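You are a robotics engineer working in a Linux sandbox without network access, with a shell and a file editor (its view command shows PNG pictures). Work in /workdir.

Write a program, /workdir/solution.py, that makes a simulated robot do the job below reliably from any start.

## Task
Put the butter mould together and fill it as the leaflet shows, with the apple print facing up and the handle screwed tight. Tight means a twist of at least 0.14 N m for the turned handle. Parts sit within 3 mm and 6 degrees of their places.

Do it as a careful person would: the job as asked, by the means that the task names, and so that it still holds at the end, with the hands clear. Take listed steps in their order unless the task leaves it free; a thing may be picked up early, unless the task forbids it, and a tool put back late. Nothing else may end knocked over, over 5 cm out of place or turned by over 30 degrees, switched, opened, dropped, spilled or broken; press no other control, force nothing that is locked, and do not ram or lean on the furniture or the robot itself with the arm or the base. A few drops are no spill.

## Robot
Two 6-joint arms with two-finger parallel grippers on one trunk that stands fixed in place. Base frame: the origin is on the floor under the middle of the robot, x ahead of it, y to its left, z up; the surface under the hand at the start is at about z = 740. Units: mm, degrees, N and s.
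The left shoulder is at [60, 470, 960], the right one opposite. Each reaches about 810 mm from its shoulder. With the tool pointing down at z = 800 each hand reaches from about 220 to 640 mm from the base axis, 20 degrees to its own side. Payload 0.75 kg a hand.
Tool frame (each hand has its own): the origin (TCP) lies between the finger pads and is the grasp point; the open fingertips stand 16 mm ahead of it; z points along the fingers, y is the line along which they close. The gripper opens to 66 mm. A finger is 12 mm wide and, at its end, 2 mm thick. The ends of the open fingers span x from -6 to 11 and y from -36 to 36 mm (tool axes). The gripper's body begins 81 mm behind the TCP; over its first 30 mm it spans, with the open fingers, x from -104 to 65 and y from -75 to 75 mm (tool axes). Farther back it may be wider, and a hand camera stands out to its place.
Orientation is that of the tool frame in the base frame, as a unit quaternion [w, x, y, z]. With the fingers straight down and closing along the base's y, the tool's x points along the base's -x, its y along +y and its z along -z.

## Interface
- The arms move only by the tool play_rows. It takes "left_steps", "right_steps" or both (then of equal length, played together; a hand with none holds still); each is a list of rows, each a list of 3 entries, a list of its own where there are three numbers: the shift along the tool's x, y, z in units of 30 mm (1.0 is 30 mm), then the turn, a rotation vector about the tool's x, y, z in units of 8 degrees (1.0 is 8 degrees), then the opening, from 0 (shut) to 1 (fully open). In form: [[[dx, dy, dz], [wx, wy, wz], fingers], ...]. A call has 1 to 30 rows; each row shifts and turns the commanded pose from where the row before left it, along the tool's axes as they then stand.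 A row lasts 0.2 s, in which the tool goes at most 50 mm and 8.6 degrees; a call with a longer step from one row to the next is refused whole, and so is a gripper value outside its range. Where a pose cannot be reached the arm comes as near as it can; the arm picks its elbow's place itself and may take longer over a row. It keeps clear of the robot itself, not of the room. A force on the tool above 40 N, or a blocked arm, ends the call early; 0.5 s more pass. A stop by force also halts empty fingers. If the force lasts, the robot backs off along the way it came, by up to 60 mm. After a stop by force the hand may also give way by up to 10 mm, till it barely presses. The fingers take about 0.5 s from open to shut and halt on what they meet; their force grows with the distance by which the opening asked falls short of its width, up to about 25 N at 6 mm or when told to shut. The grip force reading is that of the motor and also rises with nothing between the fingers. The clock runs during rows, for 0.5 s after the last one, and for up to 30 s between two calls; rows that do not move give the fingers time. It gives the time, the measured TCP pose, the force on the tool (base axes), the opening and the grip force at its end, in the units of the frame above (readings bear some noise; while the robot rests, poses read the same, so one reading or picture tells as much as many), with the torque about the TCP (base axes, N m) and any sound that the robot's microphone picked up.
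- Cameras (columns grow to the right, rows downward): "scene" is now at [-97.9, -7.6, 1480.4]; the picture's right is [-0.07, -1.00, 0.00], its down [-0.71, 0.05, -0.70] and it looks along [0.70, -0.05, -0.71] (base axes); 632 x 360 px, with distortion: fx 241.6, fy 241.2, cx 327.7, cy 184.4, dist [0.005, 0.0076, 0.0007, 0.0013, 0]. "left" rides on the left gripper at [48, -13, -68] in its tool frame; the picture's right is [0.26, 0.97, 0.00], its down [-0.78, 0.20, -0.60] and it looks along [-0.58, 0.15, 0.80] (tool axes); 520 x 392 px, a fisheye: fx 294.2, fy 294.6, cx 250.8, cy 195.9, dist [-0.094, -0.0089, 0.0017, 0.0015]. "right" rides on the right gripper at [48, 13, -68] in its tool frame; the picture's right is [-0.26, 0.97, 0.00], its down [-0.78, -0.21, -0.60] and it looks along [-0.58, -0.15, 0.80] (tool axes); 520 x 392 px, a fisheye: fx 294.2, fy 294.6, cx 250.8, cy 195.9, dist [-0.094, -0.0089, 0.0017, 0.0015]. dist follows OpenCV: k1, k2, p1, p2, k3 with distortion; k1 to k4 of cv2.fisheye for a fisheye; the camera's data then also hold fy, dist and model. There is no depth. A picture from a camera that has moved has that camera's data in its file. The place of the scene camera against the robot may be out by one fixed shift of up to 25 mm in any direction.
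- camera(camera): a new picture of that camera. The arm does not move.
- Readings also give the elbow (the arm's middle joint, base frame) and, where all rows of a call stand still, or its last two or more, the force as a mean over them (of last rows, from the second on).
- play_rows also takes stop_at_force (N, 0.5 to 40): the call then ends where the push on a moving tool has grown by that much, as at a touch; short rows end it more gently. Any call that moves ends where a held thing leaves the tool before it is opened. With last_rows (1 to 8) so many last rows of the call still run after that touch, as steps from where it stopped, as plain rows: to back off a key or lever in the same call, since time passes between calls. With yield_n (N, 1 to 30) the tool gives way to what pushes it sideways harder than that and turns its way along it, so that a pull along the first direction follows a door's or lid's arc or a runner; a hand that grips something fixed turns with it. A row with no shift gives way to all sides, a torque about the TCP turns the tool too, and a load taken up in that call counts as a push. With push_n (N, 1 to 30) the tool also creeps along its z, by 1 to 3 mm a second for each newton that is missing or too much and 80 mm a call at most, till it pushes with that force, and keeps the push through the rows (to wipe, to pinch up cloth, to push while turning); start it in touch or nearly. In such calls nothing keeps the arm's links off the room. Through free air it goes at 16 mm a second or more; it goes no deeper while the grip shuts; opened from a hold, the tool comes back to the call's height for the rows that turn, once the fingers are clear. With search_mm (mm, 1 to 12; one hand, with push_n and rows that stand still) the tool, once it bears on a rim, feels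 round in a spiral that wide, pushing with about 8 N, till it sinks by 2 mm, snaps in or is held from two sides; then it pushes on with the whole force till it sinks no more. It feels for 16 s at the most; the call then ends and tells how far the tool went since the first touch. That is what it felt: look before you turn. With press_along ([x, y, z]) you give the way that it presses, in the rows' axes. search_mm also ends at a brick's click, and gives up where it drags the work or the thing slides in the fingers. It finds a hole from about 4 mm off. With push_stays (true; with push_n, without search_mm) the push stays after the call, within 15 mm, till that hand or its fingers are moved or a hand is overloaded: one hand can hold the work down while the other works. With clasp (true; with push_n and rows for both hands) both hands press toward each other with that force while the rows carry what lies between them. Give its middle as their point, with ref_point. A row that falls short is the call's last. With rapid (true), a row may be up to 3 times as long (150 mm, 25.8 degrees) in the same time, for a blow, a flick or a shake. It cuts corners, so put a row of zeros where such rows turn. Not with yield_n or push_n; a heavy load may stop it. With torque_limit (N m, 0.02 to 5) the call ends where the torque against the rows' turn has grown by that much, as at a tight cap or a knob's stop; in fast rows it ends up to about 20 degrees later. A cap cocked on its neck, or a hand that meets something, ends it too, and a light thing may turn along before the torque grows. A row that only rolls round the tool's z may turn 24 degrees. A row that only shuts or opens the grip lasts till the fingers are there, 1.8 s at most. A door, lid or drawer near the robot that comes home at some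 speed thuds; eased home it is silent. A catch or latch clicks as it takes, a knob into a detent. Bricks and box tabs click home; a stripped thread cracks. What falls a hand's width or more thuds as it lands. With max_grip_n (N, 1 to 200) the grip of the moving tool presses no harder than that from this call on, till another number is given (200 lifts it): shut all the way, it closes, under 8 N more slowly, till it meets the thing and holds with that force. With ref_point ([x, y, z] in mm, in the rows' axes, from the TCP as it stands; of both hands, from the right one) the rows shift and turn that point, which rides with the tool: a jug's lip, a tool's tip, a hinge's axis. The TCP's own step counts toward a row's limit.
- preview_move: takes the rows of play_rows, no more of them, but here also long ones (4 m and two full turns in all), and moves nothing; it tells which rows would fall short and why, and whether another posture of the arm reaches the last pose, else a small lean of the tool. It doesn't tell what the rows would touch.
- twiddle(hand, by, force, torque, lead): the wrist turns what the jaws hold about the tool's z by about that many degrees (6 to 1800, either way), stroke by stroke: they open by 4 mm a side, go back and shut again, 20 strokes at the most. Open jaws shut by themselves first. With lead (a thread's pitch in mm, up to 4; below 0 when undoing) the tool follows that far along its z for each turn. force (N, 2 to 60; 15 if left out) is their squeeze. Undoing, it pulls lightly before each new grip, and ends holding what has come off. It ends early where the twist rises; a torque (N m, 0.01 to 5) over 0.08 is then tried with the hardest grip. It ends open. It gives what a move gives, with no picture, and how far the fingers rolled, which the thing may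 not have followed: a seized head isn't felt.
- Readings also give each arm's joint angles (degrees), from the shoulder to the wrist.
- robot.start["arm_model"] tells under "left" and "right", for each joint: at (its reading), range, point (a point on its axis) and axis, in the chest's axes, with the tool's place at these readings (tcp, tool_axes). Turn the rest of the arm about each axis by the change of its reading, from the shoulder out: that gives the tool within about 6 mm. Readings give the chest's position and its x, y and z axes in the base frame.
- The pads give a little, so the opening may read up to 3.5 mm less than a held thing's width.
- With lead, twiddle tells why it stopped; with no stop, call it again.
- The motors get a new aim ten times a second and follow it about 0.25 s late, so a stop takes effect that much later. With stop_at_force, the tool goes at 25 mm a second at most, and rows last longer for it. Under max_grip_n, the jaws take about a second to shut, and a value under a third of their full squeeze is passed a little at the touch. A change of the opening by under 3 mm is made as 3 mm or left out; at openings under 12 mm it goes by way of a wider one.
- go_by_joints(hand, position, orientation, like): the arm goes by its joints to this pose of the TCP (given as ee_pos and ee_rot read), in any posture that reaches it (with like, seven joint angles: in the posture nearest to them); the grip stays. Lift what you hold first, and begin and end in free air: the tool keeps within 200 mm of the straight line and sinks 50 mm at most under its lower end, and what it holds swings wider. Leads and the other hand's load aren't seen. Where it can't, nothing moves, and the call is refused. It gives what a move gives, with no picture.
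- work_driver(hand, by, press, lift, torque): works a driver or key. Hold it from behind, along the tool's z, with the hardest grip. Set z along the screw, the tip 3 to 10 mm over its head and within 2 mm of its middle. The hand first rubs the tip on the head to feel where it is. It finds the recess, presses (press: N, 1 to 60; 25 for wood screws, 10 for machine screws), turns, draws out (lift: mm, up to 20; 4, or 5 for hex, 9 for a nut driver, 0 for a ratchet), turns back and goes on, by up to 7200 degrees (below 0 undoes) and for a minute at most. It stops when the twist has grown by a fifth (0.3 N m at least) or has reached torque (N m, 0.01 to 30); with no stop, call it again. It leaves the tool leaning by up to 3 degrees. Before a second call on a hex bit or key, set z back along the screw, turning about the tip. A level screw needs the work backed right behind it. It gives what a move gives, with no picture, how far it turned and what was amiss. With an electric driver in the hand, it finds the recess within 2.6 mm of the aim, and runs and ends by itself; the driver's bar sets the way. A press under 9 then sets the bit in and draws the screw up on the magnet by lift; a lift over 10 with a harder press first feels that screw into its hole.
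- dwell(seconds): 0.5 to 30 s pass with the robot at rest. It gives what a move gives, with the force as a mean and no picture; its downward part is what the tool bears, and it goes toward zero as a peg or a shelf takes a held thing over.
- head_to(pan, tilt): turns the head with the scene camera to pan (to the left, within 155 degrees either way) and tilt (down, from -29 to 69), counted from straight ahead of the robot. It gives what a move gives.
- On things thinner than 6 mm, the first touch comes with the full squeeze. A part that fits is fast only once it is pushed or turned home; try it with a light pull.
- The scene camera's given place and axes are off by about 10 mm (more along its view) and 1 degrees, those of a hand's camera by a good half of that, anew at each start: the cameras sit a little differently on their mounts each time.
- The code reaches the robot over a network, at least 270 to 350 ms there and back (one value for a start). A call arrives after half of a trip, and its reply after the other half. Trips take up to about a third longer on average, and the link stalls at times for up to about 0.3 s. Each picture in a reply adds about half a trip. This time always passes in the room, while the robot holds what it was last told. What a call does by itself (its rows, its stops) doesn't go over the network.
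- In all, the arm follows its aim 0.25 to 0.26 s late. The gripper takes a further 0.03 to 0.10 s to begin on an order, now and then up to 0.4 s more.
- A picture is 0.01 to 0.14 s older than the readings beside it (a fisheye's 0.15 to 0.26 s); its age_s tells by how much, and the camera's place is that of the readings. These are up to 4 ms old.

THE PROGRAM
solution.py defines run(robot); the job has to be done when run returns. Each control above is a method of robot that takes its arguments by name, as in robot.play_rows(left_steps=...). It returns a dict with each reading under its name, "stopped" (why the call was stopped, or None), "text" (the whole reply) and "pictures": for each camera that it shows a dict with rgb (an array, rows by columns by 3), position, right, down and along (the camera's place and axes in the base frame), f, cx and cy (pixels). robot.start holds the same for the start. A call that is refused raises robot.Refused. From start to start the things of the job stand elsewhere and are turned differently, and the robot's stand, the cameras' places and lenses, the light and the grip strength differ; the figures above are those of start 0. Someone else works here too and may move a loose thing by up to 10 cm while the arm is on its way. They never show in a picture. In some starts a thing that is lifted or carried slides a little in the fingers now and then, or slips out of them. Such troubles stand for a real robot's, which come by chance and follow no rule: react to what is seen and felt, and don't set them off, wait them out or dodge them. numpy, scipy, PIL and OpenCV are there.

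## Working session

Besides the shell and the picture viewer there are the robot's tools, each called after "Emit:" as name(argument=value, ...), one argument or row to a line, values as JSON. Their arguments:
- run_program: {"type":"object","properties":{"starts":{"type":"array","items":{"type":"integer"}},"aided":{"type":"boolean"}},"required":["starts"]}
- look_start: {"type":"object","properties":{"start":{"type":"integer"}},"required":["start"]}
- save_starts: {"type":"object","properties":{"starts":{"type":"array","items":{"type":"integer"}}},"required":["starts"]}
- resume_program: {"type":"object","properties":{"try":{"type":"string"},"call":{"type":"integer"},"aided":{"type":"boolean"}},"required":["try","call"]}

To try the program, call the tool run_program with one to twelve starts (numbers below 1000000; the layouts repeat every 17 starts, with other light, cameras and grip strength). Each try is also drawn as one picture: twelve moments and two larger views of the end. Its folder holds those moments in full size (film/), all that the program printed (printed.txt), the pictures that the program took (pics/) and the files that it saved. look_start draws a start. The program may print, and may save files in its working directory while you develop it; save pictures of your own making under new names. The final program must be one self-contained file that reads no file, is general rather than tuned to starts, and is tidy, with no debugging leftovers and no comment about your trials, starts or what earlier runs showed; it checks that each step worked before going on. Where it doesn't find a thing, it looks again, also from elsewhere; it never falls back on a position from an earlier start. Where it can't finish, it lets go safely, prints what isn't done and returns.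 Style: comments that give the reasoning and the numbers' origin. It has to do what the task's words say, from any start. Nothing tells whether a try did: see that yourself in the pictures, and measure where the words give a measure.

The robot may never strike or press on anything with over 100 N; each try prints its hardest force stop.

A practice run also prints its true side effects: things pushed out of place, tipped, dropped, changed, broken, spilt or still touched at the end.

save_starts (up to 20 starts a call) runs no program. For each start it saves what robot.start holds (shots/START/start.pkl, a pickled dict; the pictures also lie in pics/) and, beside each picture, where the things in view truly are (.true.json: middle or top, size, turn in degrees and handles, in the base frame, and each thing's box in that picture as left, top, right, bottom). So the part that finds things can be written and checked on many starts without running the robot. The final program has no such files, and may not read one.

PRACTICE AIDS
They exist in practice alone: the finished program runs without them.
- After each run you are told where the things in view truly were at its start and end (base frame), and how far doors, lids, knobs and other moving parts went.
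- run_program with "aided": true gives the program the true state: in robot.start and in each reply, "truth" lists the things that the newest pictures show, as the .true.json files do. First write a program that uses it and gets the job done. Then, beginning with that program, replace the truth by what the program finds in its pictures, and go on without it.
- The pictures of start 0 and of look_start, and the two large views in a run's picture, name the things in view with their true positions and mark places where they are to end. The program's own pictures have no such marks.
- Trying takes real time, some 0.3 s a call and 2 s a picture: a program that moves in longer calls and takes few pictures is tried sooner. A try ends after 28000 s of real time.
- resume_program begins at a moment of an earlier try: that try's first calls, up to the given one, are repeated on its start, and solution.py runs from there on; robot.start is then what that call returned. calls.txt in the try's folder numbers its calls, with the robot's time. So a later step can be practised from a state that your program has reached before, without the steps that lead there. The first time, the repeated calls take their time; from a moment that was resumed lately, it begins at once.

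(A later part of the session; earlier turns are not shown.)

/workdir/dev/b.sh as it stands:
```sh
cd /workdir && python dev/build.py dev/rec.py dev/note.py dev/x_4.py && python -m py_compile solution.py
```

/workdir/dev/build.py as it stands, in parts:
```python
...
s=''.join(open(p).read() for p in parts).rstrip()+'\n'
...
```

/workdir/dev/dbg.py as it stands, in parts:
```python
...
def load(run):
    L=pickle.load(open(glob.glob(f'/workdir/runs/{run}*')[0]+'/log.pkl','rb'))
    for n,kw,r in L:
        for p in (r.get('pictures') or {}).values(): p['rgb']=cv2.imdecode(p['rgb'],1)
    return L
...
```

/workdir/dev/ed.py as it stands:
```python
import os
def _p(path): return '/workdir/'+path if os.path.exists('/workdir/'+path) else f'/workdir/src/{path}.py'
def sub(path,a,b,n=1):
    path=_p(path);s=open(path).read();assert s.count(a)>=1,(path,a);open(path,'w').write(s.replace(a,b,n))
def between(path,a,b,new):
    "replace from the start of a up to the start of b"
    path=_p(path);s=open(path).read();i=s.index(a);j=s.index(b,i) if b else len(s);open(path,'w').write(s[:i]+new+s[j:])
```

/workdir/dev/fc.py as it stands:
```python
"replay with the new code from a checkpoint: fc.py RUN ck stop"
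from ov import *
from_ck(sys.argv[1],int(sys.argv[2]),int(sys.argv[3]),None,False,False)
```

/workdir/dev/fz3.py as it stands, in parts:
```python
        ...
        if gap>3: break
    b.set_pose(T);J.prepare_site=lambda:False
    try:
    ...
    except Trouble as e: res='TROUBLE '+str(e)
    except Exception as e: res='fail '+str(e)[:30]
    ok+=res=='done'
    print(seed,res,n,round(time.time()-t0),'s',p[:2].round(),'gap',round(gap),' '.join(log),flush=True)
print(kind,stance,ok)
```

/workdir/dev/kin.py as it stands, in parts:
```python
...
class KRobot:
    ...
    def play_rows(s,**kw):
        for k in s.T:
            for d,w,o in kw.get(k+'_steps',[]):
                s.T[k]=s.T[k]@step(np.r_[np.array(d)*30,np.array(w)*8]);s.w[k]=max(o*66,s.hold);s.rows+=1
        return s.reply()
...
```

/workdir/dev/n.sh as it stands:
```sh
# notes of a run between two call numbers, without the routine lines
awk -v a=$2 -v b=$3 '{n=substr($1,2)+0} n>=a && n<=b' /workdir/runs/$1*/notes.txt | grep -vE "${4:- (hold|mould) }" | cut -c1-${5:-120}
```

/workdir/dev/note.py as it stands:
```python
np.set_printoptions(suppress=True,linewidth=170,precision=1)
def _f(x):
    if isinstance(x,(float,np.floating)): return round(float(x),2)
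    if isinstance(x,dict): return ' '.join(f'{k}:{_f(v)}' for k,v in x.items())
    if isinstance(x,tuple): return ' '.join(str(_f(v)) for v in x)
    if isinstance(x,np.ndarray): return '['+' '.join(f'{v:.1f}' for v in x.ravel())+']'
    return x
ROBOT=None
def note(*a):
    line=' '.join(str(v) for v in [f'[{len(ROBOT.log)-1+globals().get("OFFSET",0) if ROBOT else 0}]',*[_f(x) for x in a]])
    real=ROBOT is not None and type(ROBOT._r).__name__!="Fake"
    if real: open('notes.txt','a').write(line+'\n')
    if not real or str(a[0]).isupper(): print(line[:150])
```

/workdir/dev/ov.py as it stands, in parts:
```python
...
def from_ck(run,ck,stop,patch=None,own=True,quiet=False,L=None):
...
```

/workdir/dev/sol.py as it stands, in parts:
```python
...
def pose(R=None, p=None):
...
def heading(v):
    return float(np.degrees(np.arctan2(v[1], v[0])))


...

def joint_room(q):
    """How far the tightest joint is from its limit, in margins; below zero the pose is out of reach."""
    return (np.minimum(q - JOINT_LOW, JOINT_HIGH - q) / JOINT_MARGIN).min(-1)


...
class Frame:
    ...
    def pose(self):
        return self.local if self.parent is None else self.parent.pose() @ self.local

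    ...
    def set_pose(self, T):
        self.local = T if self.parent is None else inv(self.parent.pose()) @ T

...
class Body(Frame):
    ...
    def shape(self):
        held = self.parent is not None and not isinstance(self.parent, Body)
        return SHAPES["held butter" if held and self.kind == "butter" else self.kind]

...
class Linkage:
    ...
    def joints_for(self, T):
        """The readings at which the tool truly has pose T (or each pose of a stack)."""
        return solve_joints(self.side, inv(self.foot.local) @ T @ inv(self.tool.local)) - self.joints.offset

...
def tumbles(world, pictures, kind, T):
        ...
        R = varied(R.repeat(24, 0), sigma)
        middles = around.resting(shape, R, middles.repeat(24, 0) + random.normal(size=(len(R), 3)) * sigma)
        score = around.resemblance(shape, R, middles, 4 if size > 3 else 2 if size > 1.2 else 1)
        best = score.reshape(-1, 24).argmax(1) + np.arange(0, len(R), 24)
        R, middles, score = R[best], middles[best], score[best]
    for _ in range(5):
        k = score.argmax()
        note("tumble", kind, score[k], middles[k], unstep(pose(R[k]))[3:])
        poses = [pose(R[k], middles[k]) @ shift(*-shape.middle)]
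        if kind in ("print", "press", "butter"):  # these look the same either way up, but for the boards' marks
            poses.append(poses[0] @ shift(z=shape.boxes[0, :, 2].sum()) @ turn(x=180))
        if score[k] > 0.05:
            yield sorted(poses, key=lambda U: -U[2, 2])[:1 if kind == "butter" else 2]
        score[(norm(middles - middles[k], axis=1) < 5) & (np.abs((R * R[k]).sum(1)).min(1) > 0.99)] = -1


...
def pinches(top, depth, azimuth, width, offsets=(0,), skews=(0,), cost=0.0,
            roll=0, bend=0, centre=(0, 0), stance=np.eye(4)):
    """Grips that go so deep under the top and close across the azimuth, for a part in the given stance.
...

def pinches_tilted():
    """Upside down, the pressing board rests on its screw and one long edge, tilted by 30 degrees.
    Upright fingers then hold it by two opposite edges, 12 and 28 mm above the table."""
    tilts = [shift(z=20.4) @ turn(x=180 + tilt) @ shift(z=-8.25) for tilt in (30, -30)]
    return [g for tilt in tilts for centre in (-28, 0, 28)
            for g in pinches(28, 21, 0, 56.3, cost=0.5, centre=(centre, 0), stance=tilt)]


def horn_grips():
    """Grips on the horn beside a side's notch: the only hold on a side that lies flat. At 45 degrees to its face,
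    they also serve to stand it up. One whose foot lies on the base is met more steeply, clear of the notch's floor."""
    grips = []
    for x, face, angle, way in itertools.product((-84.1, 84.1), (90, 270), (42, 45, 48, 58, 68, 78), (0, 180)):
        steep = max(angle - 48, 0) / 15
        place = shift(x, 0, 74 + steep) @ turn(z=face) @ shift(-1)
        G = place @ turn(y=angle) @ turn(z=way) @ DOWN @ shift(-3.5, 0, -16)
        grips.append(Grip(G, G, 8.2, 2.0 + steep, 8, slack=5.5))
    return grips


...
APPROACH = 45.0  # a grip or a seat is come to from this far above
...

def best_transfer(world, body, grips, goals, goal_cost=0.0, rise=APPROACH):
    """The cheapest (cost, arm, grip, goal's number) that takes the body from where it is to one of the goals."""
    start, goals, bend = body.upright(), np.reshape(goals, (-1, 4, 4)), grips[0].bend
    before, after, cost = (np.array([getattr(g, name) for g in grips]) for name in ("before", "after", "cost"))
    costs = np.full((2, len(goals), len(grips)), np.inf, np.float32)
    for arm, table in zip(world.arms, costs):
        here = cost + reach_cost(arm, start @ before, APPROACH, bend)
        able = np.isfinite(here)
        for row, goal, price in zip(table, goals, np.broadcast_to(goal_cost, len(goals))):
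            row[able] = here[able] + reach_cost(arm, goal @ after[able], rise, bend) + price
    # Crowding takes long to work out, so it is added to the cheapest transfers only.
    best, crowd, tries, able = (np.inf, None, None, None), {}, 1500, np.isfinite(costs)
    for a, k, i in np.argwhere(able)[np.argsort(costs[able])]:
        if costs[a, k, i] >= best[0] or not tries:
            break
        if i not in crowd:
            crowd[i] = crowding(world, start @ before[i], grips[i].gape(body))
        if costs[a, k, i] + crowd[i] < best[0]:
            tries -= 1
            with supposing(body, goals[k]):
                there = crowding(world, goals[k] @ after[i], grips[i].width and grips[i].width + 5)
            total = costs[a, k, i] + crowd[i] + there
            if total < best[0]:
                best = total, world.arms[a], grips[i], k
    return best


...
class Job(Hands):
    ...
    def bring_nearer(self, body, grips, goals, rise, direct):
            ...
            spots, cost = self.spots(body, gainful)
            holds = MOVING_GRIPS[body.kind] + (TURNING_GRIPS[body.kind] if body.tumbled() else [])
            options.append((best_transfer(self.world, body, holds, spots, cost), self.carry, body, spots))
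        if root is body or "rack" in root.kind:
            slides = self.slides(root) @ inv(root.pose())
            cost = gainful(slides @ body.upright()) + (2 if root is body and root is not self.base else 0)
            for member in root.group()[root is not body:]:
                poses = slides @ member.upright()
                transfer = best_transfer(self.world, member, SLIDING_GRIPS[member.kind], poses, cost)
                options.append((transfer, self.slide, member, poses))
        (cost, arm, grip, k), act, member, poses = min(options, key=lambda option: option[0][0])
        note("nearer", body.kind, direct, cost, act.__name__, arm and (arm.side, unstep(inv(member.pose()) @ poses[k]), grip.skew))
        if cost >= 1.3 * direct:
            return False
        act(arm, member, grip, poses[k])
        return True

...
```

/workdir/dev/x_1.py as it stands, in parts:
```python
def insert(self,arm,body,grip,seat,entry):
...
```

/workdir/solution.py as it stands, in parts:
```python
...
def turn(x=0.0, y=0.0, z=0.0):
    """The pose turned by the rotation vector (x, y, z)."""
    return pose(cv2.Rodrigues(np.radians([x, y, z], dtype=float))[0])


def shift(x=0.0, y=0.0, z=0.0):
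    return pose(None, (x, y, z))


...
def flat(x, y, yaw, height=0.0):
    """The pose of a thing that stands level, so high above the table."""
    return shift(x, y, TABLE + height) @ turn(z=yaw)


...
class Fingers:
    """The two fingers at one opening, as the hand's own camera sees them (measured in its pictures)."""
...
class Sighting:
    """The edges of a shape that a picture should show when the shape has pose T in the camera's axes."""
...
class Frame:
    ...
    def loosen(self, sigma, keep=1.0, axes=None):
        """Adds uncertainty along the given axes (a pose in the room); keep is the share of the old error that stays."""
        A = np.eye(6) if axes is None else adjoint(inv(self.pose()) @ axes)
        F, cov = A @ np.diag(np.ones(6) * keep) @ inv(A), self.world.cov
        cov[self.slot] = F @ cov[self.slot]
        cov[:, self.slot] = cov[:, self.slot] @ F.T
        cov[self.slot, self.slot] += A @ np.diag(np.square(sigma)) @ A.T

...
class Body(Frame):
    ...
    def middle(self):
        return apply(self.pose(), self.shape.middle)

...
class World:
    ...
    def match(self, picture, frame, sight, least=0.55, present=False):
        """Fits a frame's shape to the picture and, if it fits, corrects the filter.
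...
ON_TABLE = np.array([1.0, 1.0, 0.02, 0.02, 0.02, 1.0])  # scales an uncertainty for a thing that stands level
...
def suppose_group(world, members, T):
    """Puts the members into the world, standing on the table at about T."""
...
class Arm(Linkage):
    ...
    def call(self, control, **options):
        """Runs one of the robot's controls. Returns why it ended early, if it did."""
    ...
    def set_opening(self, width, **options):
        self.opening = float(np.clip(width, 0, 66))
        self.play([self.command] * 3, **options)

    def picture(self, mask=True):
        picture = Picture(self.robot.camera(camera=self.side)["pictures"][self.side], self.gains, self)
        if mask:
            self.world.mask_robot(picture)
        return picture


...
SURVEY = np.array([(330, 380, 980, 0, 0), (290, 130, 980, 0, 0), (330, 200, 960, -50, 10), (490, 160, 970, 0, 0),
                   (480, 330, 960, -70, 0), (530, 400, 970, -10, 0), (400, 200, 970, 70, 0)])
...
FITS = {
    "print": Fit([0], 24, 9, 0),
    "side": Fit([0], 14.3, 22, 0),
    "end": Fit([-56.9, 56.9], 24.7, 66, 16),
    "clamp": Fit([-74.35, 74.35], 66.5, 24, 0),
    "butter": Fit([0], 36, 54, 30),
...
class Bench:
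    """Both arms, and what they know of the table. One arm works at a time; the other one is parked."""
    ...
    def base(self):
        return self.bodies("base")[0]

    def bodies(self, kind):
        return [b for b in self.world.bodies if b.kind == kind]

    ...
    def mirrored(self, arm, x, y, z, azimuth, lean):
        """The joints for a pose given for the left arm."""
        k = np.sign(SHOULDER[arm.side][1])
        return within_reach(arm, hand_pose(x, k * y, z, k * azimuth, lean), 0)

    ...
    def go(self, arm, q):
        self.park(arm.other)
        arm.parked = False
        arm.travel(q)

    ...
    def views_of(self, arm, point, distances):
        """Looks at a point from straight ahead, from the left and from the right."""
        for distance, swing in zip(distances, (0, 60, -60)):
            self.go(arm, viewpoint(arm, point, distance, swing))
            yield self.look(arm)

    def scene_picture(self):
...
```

```bash
cd /workdir/dev && cat rec.py build.py && cat > x_9.py <<'E'
# begins at a built and filled mould with a fallen press
_i=Bench.__init__
def _init(s,robot):
    pics={k:robot.camera(camera=k)['pictures'][k] for k in('left','right')}
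    robot.start={**robot.play_rows(left_steps=[[[0,0,0],[0,0,0],1]],right_steps=[[[0,0,0],[0,0,0],1]]),'pictures':pics}
    _i(s,robot)
    for a in s.arms: a.adrift=True
    s.mould=[('base',np.eye(4)),('print',shift(z=24))]+[('side',turn(z=a)@shift(y=-35.8,z=14.3)) for a in(0,180)]+[(k,shift(x,0,FITS[k].height)) for k in('end','clamp','butter') for x in FITS[k].places]
def _cal(s):
    s.arms[0].call("head_to",pan=0,tilt=48);s.scene_picture();pictures=[]
    for arm in s.arms:
        s.go(arm,s.mirrored(arm,*SURVEY[0]))
        for width in(30,66):
            arm.set_opening(width);picture,fingers=arm.picture(mask=False),Fingers(arm.width)
            s.world.match(picture,arm.tool,lambda T:Sighting(picture,fingers,T))
        if not s.bodies('base'):
            suppose_group(s.world,s.mould,flat(290,1,105));s.base.loosen(2*ON_TABLE)
        pictures+=[p for p,_ in s.views_of(arm,s.base.middle(),(340,260,260))]
    s.world.lost['press']=flat(400,89,-40,100)
    for k in FITS: s.world.handled[k]=1
    return pictures
Bench.__init__=_init;Bench.calibrate=_cal
E
cd .. && python dev/build.py dev/rec.py dev/note.py dev/x_4.py dev/x_9.py && tail -3 solution.py
```

```text
import pickle as _pickle
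def _packed(r):
    r=dict(r)
    if r.get('pictures'):
        r['pictures']={k:{**p,'rgb':cv2.imencode('.png',np.asarray(p['rgb']))[1]} for k,p in r['pictures'].items()}
    return r
class Recorder:
    def __init__(s,robot):
        s._r=robot;s.start=robot.start;s.Refused=robot.Refused;s.pack=dict if type(robot).__name__=='Fake' else _packed
        s.log=[('start',{},s.pack(robot.start))];s.truth=robot.start.get('truth')
    def __getattr__(s,name):
        f=getattr(s._r,name)
        def g(**kw):
            r=f(**kw);s.log.append((name,kw,s.pack(r)))
            if r.get('truth'): s.truth=r['truth']
            return r
        return g
    def dump(s):
        import resource
        note('memory',resource.getrusage(0).ru_maxrss>>10)
        _pickle.dump(s.log,open('log.pkl','wb'))
import glob,sys
parts=sorted(glob.glob('/workdir/src/[a-y]_*.py'))
s=''.join(open(p).read() for p in parts).rstrip()+'\n'
open('/workdir/dev/sol.py','w').write(s+'\n\n'+open('/workdir/dev/note.py').read())
extra=''.join('\n\n'+open(a).read() for a in sys.argv[1:])
open('/workdir/solution.py','w').write(s+extra)
    for k in FITS: s.world.handled[k]=1
    return pictures
Bench.__init__=_init;Bench.calibrate=_cal
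```

Emit:
resume_program(
  try="048_start164",
  call=373,
  aided=false,
)

```text
start 164: the program ran to its end; ended at 1973 s after 239 calls; force stops 0; side effects: none; picture: runs/051_start164/film.png
truly, at the start (base frame, mm): mould base middle [449.0, 53.0, 756.0], turned -178.0 degrees; apple print board middle [451.0, 317.0, 746.0], turned 7.0 degrees; grooved side middle [564.0, 354.0, 786.0], turned -105.0 degrees; end board middle [567.0, -200.0, 781.0], turned 3.0 degrees; mould clamp middle [663.0, -327.0, 759.0], turned 95.0 degrees; grooved side middle [618.0, 340.0, 786.0], turned 75.0 degrees; end board middle [619.0, -197.0, 781.0], turned 3.0 degrees; mould clamp middle [566.0, -398.0, 759.0], turned -49.0 degrees; butter block middle [318.0, -191.0, 762.0], turned -145.0 degrees; pressing board middle [461.0, 495.0, 755.0], turned 108.0 degrees; turned handle middle [449.0, -62.0, 757.0], turned 72.0 degrees; long rack middle [591.0, 347.0, 750.0], turned -105.0 degrees; butter slate middle [445.0, -170.0, 743.0], turned -90.0 degrees
truly, at the end (base frame, mm): mould base middle [303.0, 1.0, 756.0], turned 105.0 degrees; grooved side middle [338.0, 9.0, 792.0], turned 105.0 degrees; end board middle [318.0, -55.0, 797.0], turned -75.0 degrees; mould clamp middle [284.0, 71.0, 824.0], turned 105.0 degrees; grooved side middle [268.0, -9.0, 792.0], turned -75.0 degrees; end board middle [288.0, 55.0, 797.0], turned -75.0 degrees; mould clamp middle [322.0, -71.0, 824.0], turned 105.0 degrees; pressing board middle [303.0, -1.0, 835.0], turned -77.0 degrees; turned handle middle [303.0, -1.0, 857.0], turned -79.0 degrees
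[72] TROUBLE the press is not square between the fingers
[80] LOST press
The mould is put together and filled, and its handle is tight.
```

```bash
cd /workdir/dev && sh b.sh; sh n.sh 051_start164 0 190 " (mould|tumble|hover|wait|down) " 130 | head -70; python nc.py 2>/dev/null | head -0
```

```text
[61] find ['press'] 0.9 [407.3 99.6 754.2]
[61] find ['handle'] 0.9 [442.5 -51.8 756.7]
[61] find ['slate'] 0.94 [440.5 -160.2 743.5]
[61] plan press inf None
[61] nearer press inf 6.16 carry left [3.0 106.7 34.0 -54.6 -40.9 -85.7] 0
[63] confirm press 0.99 [0.4 0.4 -0.6 0.1 0.1 -0.2]
[68] confirm press 0.99 [0.2 0.3 0.1 0.0 -0.0 -0.0]
[71] at grip [-0.8 -0.6 -1.7 0.0 -0.2 -0.1]
[72] gripped 15.4 25.3
[72] TROUBLE the press is not square between the fingers
[80] LOST press
[80] find ['press'] 0.88 [407.6 104.0 769.9]
[80] plan press 3.15 left [-0.0 -3.3 36.3 -100.8 100.8 41.8] 0
[82] confirm press 0.91 [-0.6 -0.5 0.2 0.4 0.1 0.2]
[85] confirm press 0.89 [-0.1 0.0 -0.4 0.1 0.0 0.1]
[86] at grip [-0.5 -0.9 -0.0 0.2 -0.0 0.1]
[87] gripped 6.4 24.9
[89] hold 0.83 [-0.1 0.2 -0.1 1.2 0.1 0.5]
[92] hold 0.74 [-0.1 0.3 -0.1 1.3 0.1 0.6]
[95] hold 0.78 [-0.1 0.3 -0.1 1.4 0.1 0.6]
[98] hold 0.72 [-0.1 0.3 -0.1 1.4 0.1 0.7]
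[101] hold 0.85 [-0.0 0.3 0.3 1.6 0.4 0.4]
[101] end [0.3 0.8 1.0 0.6 -0.0 -0.1]
[104] seated press 0.87 [0.4 0.8 0.7 0.3 -0.2 -0.7] [0, 0]
[104] plan handle inf None
[104] nearer handle inf 2.4 carry right [-16.7 40.7 199.0 -99.2 43.6 -99.2] 0
[108] confirm handle 0.89 [2.6 0.7 -2.2 0.2 -0.3 -0.0]
[112] confirm handle 0.84 [0.2 -0.2 0.2 -0.1 0.0 0.0]
[115] at grip [-0.3 0.9 -0.6 -0.2 -0.1 -0.0]
[116] gripped 32.6 25.3
[118] hold 0.9 [-0.0 0.1 0.6 0.4 1.0 0.4]
[120] hold 0.96 [-0.2 0.1 0.7 0.6 1.2 0.6]
[125] confirm handle 0.86 [-0.3 -0.3 1.2 -0.0 0.0 0.0]
[125] plan handle 0.0 right [0.0 0.0 29.5 0.0 180.0 0.0] 0
[127] confirm handle 0.89 [0.5 -0.9 0.7 -0.0 -0.0 0.0]
[131] confirm handle 0.88 [-0.3 0.2 0.1 -0.0 0.0 0.9]
[132] at grip [0.7 -0.4 -0.4 -0.1 -0.0 -0.2]
[133] gripped 31.7 24.8
[135] hold 0.89 [-0.1 0.3 1.6 -2.0 0.7 0.0]
[137] hold 0.88 [-0.2 0.3 1.8 -2.2 0.8 0.0]
[141] hold 0.81 [-0.2 0.3 1.8 -2.3 0.9 -0.0]
[145] hold 0.82 [-0.5 0.3 2.4 -2.5 1.0 -0.0]
[148] hold 0.69 [0.1 0.2 2.3 -2.4 1.0 -0.0]
[148] end [-0.1 0.0 0.5 0.4 0.1 0.2]
[151] seated handle 0.84 [0.1 0.0 0.5 0.1 -0.0 0.0] [0, 0]
[154] confirm handle 0.85 [0.8 1.1 -0.0 0.1 -0.0 0.0]
[156] confirm handle 0.93 [-0.1 -0.2 0.0 -0.1 0.0 0.0]
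[158] at grip [-0.4 -0.1 -1.1 0.0 0.0 0.0]
[159] gripped 32.6 24.9
[164] confirm handle 0.89 [-0.5 -0.7 -0.2 0.0 -0.2 0.0]
[164] stroke right -148.72 False [0.2 -0.1 -0.9 0.2 -0.1 0.2]
[167] confirm handle 0.9 [-0.1 0.4 -0.2 -0.1 0.1 -0.0]
[169] confirm handle 0.91 [0.0 -0.0 0.0 -0.1 0.0 -0.0]
[170] at grip [0.4 -0.2 -2.6 0.1 0.2 0.2]
[171] gripped 32.3 24.7
[176] confirm handle 0.92 [0.5 -0.4 -0.3 -0.2 -0.2 0.0]
[176] stroke right -148.46 False [0.3 -0.2 -1.7 -0.2 -0.1 0.3]
[179] confirm handle 0.91 [0.0 0.2 -0.0 -0.1 0.1 -0.0]
[181] confirm handle 0.93 [0.1 0.0 0.0 -0.1 0.0 0.0]
[183] at grip [0.5 -0.3 2.2 -0.2 -0.1 0.3]
[184] gripped 31.0 24.7
[189] confirm handle 0.87 [-1.2 0.5 -0.4 -0.0 -0.2 0.0]
[189] stroke right -148.34 False [-0.3 -0.2 -3.0 -0.3 0.1 0.5]
```

```bash
cd /workdir/dev && python ov.py 051_start164 63,68,76,80,85,101 0.85 2>&1 | tail -3; sh n.sh 051_start164 60 82 "XXX" 130 | grep -v tumble | head; sed -n 70,80p ../runs/051_start164/calls.txt
```

```text
[61] find ['press'] 0.9 [407.3 99.6 754.2]
[61] find ['handle'] 0.9 [442.5 -51.8 756.7]
[61] find ['slate'] 0.94 [440.5 -160.2 743.5]
[61] plan press inf None
[61] nearer press inf 6.16 carry left [3.0 106.7 34.0 -54.6 -40.9 -85.7] 0
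[63] confirm press 0.99 [0.4 0.4 -0.6 0.1 0.1 -0.2]
[68] confirm press 0.99 [0.2 0.3 0.1 0.0 -0.0 -0.0]
[71] at grip [-0.8 -0.6 -1.7 0.0 -0.2 -0.1]
[72] gripped 15.4 25.3
[72] TROUBLE the press is not square between the fingers
70 185.0 s play_rows
71 185.3 s camera
72 194.1 s play_rows
73 194.4 s camera
74 201.4 s play_rows
75 205.4 s play_rows
76 210.5 s play_rows
77 212.1 s play_rows
78 217.9 s play_rows
79 218.2 s camera
80 222.4 s play_rows
```

View /workdir/tmp/a.png

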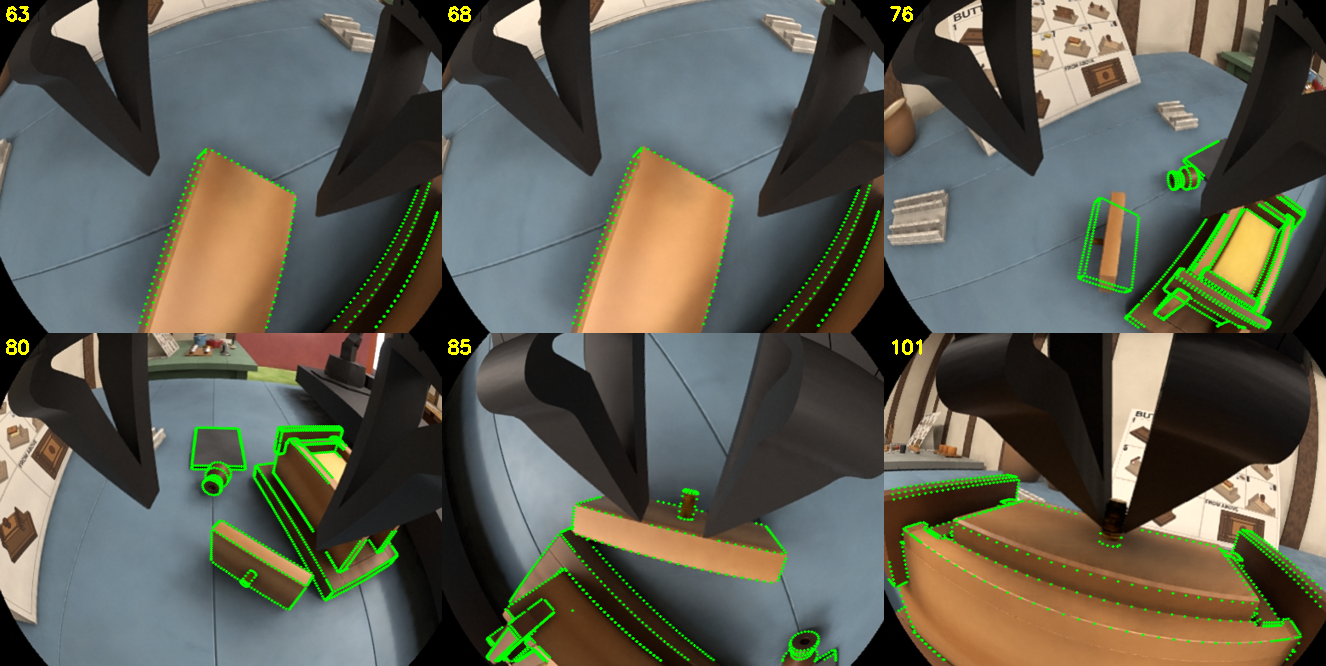

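```bash
cd /workdir/dev && python - <<'E'
from ed import *
between('g_plan','def pinches_tilted():','def horn_grips','''def pinches_tilted():
    """Upside down, the pressing board rests on its screw and one long edge, tilted by 30 degrees. Upright fingers
    meet two opposite edges, 12 and 28 mm high: they hold it so, or roll it onto its long side, which serves too."""
    tilts = [shift(z=20.4) @ turn(x=180 + tilt) @ shift(z=-8.25) for tilt in (30, -30)]
    return [g for tilt in tilts for centre in (-28, 28)
            for g in pinches(28, 21, 0, 56.3, cost=0.5, centre=(centre, 0), stance=tilt)]


''')
sub('dev/fz3.py',"print(seed,res","if res!='done' or 'v' in sys.argv: print(seed,res")
sub('dev/fz3.py',"print(kind,stance,ok)","print(kind,stance,ok,'of',int(sys.argv[4])-int(sys.argv[3]),flush=True)")
sub('dev/fz3.py',"res='fail '+str(e)[:30]","res='fail'")
E
sh b.sh; (for a in "print over" "print x" "side x" "clamp y" "clamp over"; do timeout 280 python fz3.py $a 0 12; done > ../tmp/f1.txt 2>&1 &) ; for a in "butter x" "butter y" "press x" "press y" "handle over" "press up"; do timeout 200 python fz3.py $a 0 12; done; sleep 8; cat ../tmp/f1.txt
```

```text
1 fail 0 4 s [ 735. -338.] gap 4 
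8 fail 0 5 s [321.  54.] gap 0 
butter x 10 of 12
8 fail 0 5 s [321.  54.] gap 0 
butter y 11 of 12
press x 12 of 12
press y 12 of 12
1 fail 0 1 s [347. -72.] gap 19 
3 fail 0 1 s [425. -69.] gap 4 
4 fail 0 1 s [ 667. -271.] gap 61 
5 fail 0 1 s [ 458. -354.] gap 200 
6 fail 0 1 s [ 526. -219.] gap 4 
9 fail 0 1 s [ 515. -109.] gap 65 
11 fail 0 1 s [432. -72.] gap 19 
handle over 5 of 12
press up 12 of 12
print over 12 of 12
print x 12 of 12
0 fail 2 5 s [497. 132.] gap 28 side:c4.5 (w8 c3.3 el68 roll-0) (w12 c0.0 el90 roll0)
6 fail 1 8 s [530. 154.] gap 4 (w12 c2.3 el50 roll0)
side x 10 of 12
```

```bash
cd /workdir/dev && sleep 100; cat ../tmp/f1.txt
```

```text
print over 12 of 12
print x 12 of 12
0 fail 2 5 s [497. 132.] gap 28 side:c4.5 (w8 c3.3 el68 roll-0) (w12 c0.0 el90 roll0)
6 fail 1 8 s [530. 154.] gap 4 (w12 c2.3 el50 roll0)
side x 10 of 12
clamp y 12 of 12
1 fail 1 9 s [602.  95.] gap 129 (w10 c0.1 el80 roll0)
```

```bash
cd /workdir/dev && python - <<'E'
from ed import *
sub('e_find','''        poses = [pose(R[k], middles[k]) @ shift(*-shape.middle)]
''','''        poses = [pose(R[k], middles[k]) @ shift(*-shape.middle)]
        if kind == "handle":  # it is round, and its grips come from its +x: that is to point up, else at the robot
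            poses[0] = poses[0] @ turn(z=heading(np.array([-0.2, 0, 1]) @ R[k]))
''')
sub('dev/fz3.py',"    b.set_pose(T);","    if kind=='handle': T=T@turn(z=heading(np.array([-0.2,0,1])@T[:3,:3]))\n    b.set_pose(T);")
E
sh b.sh; timeout 200 python fz3.py handle over 0 12; sleep 120; cat ../tmp/f1.txt | tail -8
```

```text
0 fail 0 1 s [ 422. -135.] gap 50 
1 fail 0 1 s [347. -72.] gap 19 
3 fail 0 1 s [425. -69.] gap 4 
5 fail 0 1 s [ 458. -354.] gap 200 
6 fail 0 1 s [ 526. -219.] gap 4 
8 fail 0 1 s [ 356. -287.] gap 53 
9 fail 0 1 s [ 515. -109.] gap 65 
11 fail 0 1 s [432. -72.] gap 19 
handle over 4 of 12
print over 12 of 12
print x 12 of 12
0 fail 2 5 s [497. 132.] gap 28 side:c4.5 (w8 c3.3 el68 roll-0) (w12 c0.0 el90 roll0)
6 fail 1 8 s [530. 154.] gap 4 (w12 c2.3 el50 roll0)
side x 10 of 12
clamp y 12 of 12
1 fail 1 9 s [602.  95.] gap 129 (w10 c0.1 el80 roll0)
clamp over 11 of 12
```

```bash
cd /workdir/dev && sh n.sh 047_start152 58 135 " (hold|mould|tumble|hover|wait|down) " 120 | head -40; echo; sh n.sh 047_start168 58 140 " (hold|mould|tumble|hover|wait|down) " 120 | head -40
```

```text
[60] find ['long rack', 'side', 'side'] 0.83 [637.2 240.3 749.3]
[60] find ['short rack', 'end', 'end'] 0.87 [596.7 -202.3 749.3]
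[60] find ['butter'] 0.95 [380.1 -388.6 759.8]
[60] find ['print'] 0.92 [602.9 -0.4 746.7]
[60] find ['press'] 0.82 [510.8 472.5 755.5]
[60] find ['clamp'] 0.84 [643.8 -322.8 758.7]
[60] find ['clamp'] 0.89 [671.7 -167.5 758.7]
[60] find ['handle'] 0.92 [489.4 -344.3 756.7]
[60] find ['slate'] 0.93 [451.4 -180.3 743.5]
[60] site 20 [300.0 -40.0 105.0] 1.51 []
[62] confirm base 0.8 [0.7 -0.2 1.2 0.2 -0.1 -0.1]
[65] confirm base 0.81 [-0.6 -0.8 0.4 -0.0 0.1 -0.1]
[66] at grip [0.2 -0.3 -0.4 0.0 0.1 0.2]
[67] gripped 57.7 32.7
[78] confirm base 0.79 [0.1 -0.2 0.9 0.1 -0.0 -0.0]
[78] plan print 5.04 right [-38.3 0.0 21.5 0.0 145.0 0.0] 0
[78] nearer print 5.04 6.13 slide right [22.1 118.0 0.0 0.0 -0.0 40.0] 0
[83] confirm print 0.96 [-1.0 0.1 1.1 -0.0 -0.1 -0.0]
[86] confirm print 0.97 [-0.2 0.2 0.2 -0.0 -0.0 0.1]
[87] at grip [1.6 0.4 -0.4 -0.2 0.2 0.1]
[88] TROUBLE the right arm cannot reach
[97] site 0 [300.6 -42.6 105.0] 0.01 []
[97] plan print 5.02 right [-38.3 0.0 21.5 0.0 145.0 0.0] 0
[97] nearer print 5.02 6.14 slide right [21.7 118.0 0.0 0.0 -0.0 40.0] 0
[100] confirm print 0.96 [0.1 0.2 0.7 0.0 -0.1 -0.1]
[103] confirm print 0.98 [-0.4 -0.1 0.1 -0.0 -0.0 -0.0]
[104] at grip [-1.1 -0.2 1.8 0.2 0.1 0.1]
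[105] TROUBLE the right arm cannot reach
[113] LOST print
[113] find ['print'] 0.89 [606.9 1.8 746.7]
[113] site 0 [300.6 -42.6 105.1] 0.02 []
[113] plan print 5.27 right [-38.3 0.0 21.5 0.0 145.0 0.0] 0
[113] nearer print 5.27 6.19 slide right [21.5 118.1 -0.0 0.0 0.0 20.0] 0
[115] confirm print 0.92 [0.3 -0.3 1.0 -0.1 -0.1 -0.1]
[119] confirm print 0.78 [0.2 0.2 0.1 0.0 -0.0 0.0]
[120] at grip [-1.0 0.5 -0.5 -0.1 -0.1 -0.1]
[127] confirm print 0.96 [-12.2 -29.2 0.4 0.0 -0.0 -31.2]
[127] site 0 [300.5 -42.7 105.1] 0.02 []
[127] plan print 2.17 right [-23.0 0.0 20.5 0.0 145.0 0.0] 0
[129] confirm print 0.96 [0.5 0.1 0.2 0.0 -0.0 0.1]

[60] find ['long rack', 'side', 'side'] 0.87 [618.5 377.0 749.3]
[60] find ['short rack', 'end', 'end'] 0.9 [567.5 -92.5 749.4]
[60] find ['butter'] 0.94 [319.8 -11.4 761.0]
[60] find ['print'] 0.88 [636.4 234.4 746.7]
[60] find ['press'] 0.74 [333.1 431.1 755.5]
[60] find ['clamp'] 0.88 [605.1 -207.6 758.7]
[60] find ['clamp'] 0.81 [492.7 -348.6 758.7]
[60] find ['handle'] 0.92 [665.8 -311.4 756.7]
[60] find ['slate'] 0.94 [455.9 -154.5 743.5]
[60] site 31 [300.0 -20.0 90.0] 1.53 ['butter']
[60] nearer butter inf 4.67 carry left [31.0 192.1 3.5 0.7 0.4 -8.9] 0
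[63] confirm butter 1.0 [-0.3 2.0 1.9 0.2 0.0 0.2]
[66] confirm butter 1.0 [-0.1 0.3 0.3 0.2 0.1 0.0]
[67] at grip [-0.3 0.1 0.9 0.2 -0.1 -0.0]
[68] gripped 52.4 6.0
[78] confirm butter 0.98 [-0.3 0.3 0.5 -0.0 -0.0 0.1]
[78] site 31 [300.0 -20.0 90.0] 1.54 []
[80] confirm base 0.8 [0.3 0.5 1.0 -0.0 -0.1 -0.1]
[83] confirm base 0.76 [0.3 -0.1 0.1 0.0 0.0 0.0]
[84] at grip [0.1 -0.3 0.3 0.2 -0.1 0.0]
[85] gripped 57.7 32.9
[97] confirm base 0.81 [-0.4 0.2 0.9 0.0 -0.0 0.3]
[97] plan print inf None
[97] nearer print inf 7.45 slide left [119.7 8.4 0.0 0.0 0.0 -20.0] 0
[99] confirm print 0.94 [0.7 0.0 0.0 -0.0 -0.0 0.1]
[103] confirm print 1.0 [-0.3 -0.2 0.2 0.0 0.1 -0.0]
[104] at grip [0.5 -0.3 -2.6 -0.1 -0.1 0.1]
[110] confirm print 0.0 [0.0 0.0 0.0 -0.0 0.0 0.0]
[110] TROUBLE the print is not where it was
[118] LOST print
[118] find ['print'] 0.85 [621.6 231.9 746.7]
[118] site 0 [300.4 -23.4 90.3] 0.03 []
[118] plan print inf None
[118] nearer print inf 7.36 slide left [119.4 11.7 0.0 0.0 0.0 0.0] 0
[120] confirm print 0.95 [0.4 -0.4 0.4 -0.0 0.0 0.1]
[124] confirm print 0.96 [0.0 0.0 0.2 0.0 0.0 0.0]
[125] at grip [1.0 0.3 -1.9 -0.2 0.2 -0.0]
[131] confirm print 0.94 [-2.3 11.4 0.6 -0.1 0.2 -22.3]
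[131] site 0 [300.2 -23.3 90.3] 0.03 []
[131] plan print 0.0 left [-3.5 0.0 18.5 -180.0 0.0 0.0] 0
```

```bash
cd /workdir/dev && cat > /tmp/q.py <<'E'
import sys;sys.path.insert(0,'/workdir/dev')
from ov import *
def patch(G):
    l0=G['Arm'].line
    def line(s,T,pace=4.0,start=None):
        if start is not None:
            q=s.joints_for(G['between'](start,T,6));print(s.q);print(q);print(G['joint_room'](q))
        return l0(s,T,pace,start)
    G['Arm'].line=line
from_ck('047_start152',78,90,patch,True,True)
E
python /tmp/q.py
```

```text
[  41.6   63.8   46.2   -8.4   41.  -153.2]
[[  41.9   62.6   49.9   -4.    37.9 -162. ]
 [  42.2   61.5   52.3    1.2   36.  -171.6]
 [  42.6   60.8   53.8    6.8   35.2  178.3]
 [  42.9   60.4   54.6   12.4   35.3  168.2]
 [  43.2   60.4   54.7   17.7   36.3  158.4]
 [  43.6   60.7   54.    22.2   38.1  149.3]]
[ 0.4  0.  -0.3  0.2  0.5  0.6]
```

```bash
cd /workdir/dev && python - <<'E'
from ed import *
sub('g_plan','goal_cost=0.0, rise=APPROACH):\n    """The cheapest','goal_cost=0.0, rise=APPROACH, sliding=False):\n    """The cheapest')
sub('g_plan','''            total = costs[a, k, i] + crowd[i] + there
            if total < best[0]:
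                best = total, world.arms[a], grips[i], k
''','''            total, arm = costs[a, k, i] + crowd[i] + there, world.arms[a]
            if total < best[0] and sliding:  # a slide goes straight, so the wrist cannot unwind on the way
                way = between(start @ before[i], goals[k] @ after[i], 10)
                total = total if joint_room(arm.joints_for(way)).min() > 0 else np.inf
            if total < best[0]:
                best = total, arm, grips[i], k
''')
sub('i_steps','SLIDING_GRIPS[member.kind], poses, cost)','SLIDING_GRIPS[member.kind], poses, cost, sliding=True)')
E
sh b.sh; python fc.py 047_start152 78 80 2>&1 | head -3; (timeout 560 python kin.py 0 1 2 3 4 5 6 7 8 > ../tmp/f1.txt 2>&1 &); timeout 560 python kin.py 9 10 11 12 13 14 15 16 > ../tmp/f2.txt 2>&1; sleep 30; cat ../tmp/f1.txt ../tmp/f2.txt | grep -E "layout|done|TROUBLE|LOOP|Error" | paste - - 
```

```text
[78] plan print 5.04 right [-38.3 0.0 21.5 0.0 145.0 0.0] 0
[78] nearer print 5.04 6.17 slide right [22.1 118.0 0.0 0.0 -0.0 20.0] 0
layout 0	   done 17 acts 3498 rows 10 s
layout 1	   done 15 acts 3248 rows 7 s
layout 2	   done 16 acts 3427 rows 10 s
layout 3	   done 15 acts 3226 rows 8 s
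layout 4	   done 14 acts 3040 rows 7 s
layout 5	   done 14 acts 3052 rows 8 s
layout 6	   done 16 acts 3322 rows 9 s
layout 7	   done 15 acts 3273 rows 8 s
layout 8	   done 15 acts 3256 rows 7 s
layout 9	   done 16 acts 3446 rows 8 s
layout 10	   done 18 acts 3656 rows 11 s
layout 11	   done 13 acts 2945 rows 6 s
layout 12	   done 16 acts 3487 rows 9 s
layout 13	   done 17 acts 3513 rows 10 s
layout 14	   done 13 acts 2909 rows 6 s
layout 15	   done 15 acts 3326 rows 10 s
layout 16	   done 15 acts 3224 rows 9 s
```

```bash
cd /workdir && python - <<'E'
import json,glob
for s in (1,5,120):
    f=sorted(glob.glob(f'shots/{s}/**/*scene*.true.json',recursive=True))[0]
    d=json.load(open(f));d=d if isinstance(d,list) else d.get('things',d)
    print([(t['name'],t.get('size')) for t in d if 'end' in t['name'] or 'side' in t['name'] or 'rack' in t['name']])
E
cat dev/x_7.py dev/x_6.py | head -60
```

```text
[('grooved side', [176.0, 12.0, 76.0]), ('end board', [10.0, 66.0, 66.0]), ('grooved side', [176.0, 12.0, 76.0]), ('end board', [10.0, 66.0, 66.0]), ('long rack', [140.0, 88.0, 20.0]), ('short rack', [60.0, 82.0, 20.0])]
[('grooved side', [176.0, 12.0, 76.0]), ('end board', [10.0, 66.0, 66.0]), ('grooved side', [176.0, 12.0, 76.0]), ('end board', [10.0, 66.0, 66.0]), ('short rack', [60.0, 82.0, 20.0]), ('long rack', [140.0, 88.0, 20.0])]
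[('grooved side', [176.0, 12.0, 76.0]), ('end board', [10.0, 66.0, 66.0]), ('grooved side', [176.0, 12.0, 76.0]), ('end board', [10.0, 66.0, 66.0]), ('short rack', [60.0, 82.0, 20.0]), ('long rack', [140.0, 88.0, 20.0])]
def run(robot):
    J=_Job(robot);arm=J.arms[1];out=[]
    J.go(arm,arm.joints_for(hand_pose(400,-200,960)))
    def line(T,width,tail,fade,pace=3):
        start=arm.pose();v=unstep(inv(start)@T)
        poses=between(start,T,int(np.linalg.norm(v[:3])/pace)+2)
        path=arm.joints_for(np.array([*poses,*[T]*tail]));k=np.arange(len(path))[:,None]
        arm.follow(path,width*np.minimum((len(path)-1-k)/fade,1)*np.cos((k+arm.PHASE)*np.pi/2))
        return path[-1]-arm.q
    for p in ((400,-200,880),(380,-50,880),(330,40,880)):
        T=hand_pose(*p,60);arm.sweep([arm.joints_for(T)],20);txt=[]
        for width,tail,fade in((1.55,12,14),(2.0,12,14),(2.6,12,14),(2.0,20,22)):
            E=[];Q=[]
            for d in((0,0,12),(0,0,-10),(6,8,10),(-6,-8,-8),(0,0,12),(0,0,0)):
                if any(d): arm.sweep([arm.joints_for(shift(*d)@T)],6)
                Q.append(line(T,width,tail,fade));E.append((arm.pose()-T)[:3,3])
            E=np.array(E);Q=np.array(Q);txt.append(f'{width}/{fade}: h{np.linalg.norm(E[:,:2].std(0)):.1f} v{E[:,2].std():.1f} m{np.linalg.norm(E.mean(0)):.1f}')
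            out.append((p,width,fade,Q,E))
        print(int(arm.q[2]),' | '.join(txt))
    _pickle.dump(out,open('band.pkl','wb'))
RESUME='/workdir/runs/031_start19/ck80.pkl'
def keep(arm,q0,d2,d3):
    q=q0+[0,d2,d3,0,0,0];T,P,_=chain(arm.side,q0)
    return solve_joints(arm.side,shift(*(chain(arm.side,q)[1][3]-P[3]))@T)
def pick(self,arm,body,grip):
    self.reach_for(arm,body,grip);self.shut_on(arm,body,grip);q0=arm.q.copy();note('Q0',q0,unstep(grip.after),arm.bias)
    c0=arm.call
    def call(*a,**k):
        why=c0(*a,**k)
        if why: raise Trouble(why[:20])
    arm.call=call
    def test(name,corners,pace=10):
        try:
            for c in corners:
                arm.sweep([keep(arm,q0,*c)],pace);note('OK',name,c,arm.q-q0,np.array(arm.reply['right_force']),arm.pose()[2,3])
        except Trouble as e: note('STOP',name,c,str(e),arm.q-q0)
        for c in ((arm.q[1]-q0[1]+0.5,0),(0,0)):
            with contextlib.suppress(Trouble): arm.sweep([keep(arm,q0,*c)],6)
    test('both up',[(-6,-3),(-12,-4),(-10,14),(-19,12),(-17,26)])
    test('j2',[(-7,0),(-14,0),(-14,18)])
    test('j2 slow',[(-7,0)],3)
    test('straight',[(-6,-3),(-18,20)])
    test('straight slow',[(-6,-3),(-18,20)],4)
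    test('plain',[(-7,3)])
    raise SystemExit
Job.pick=_Job.pick=pick
```

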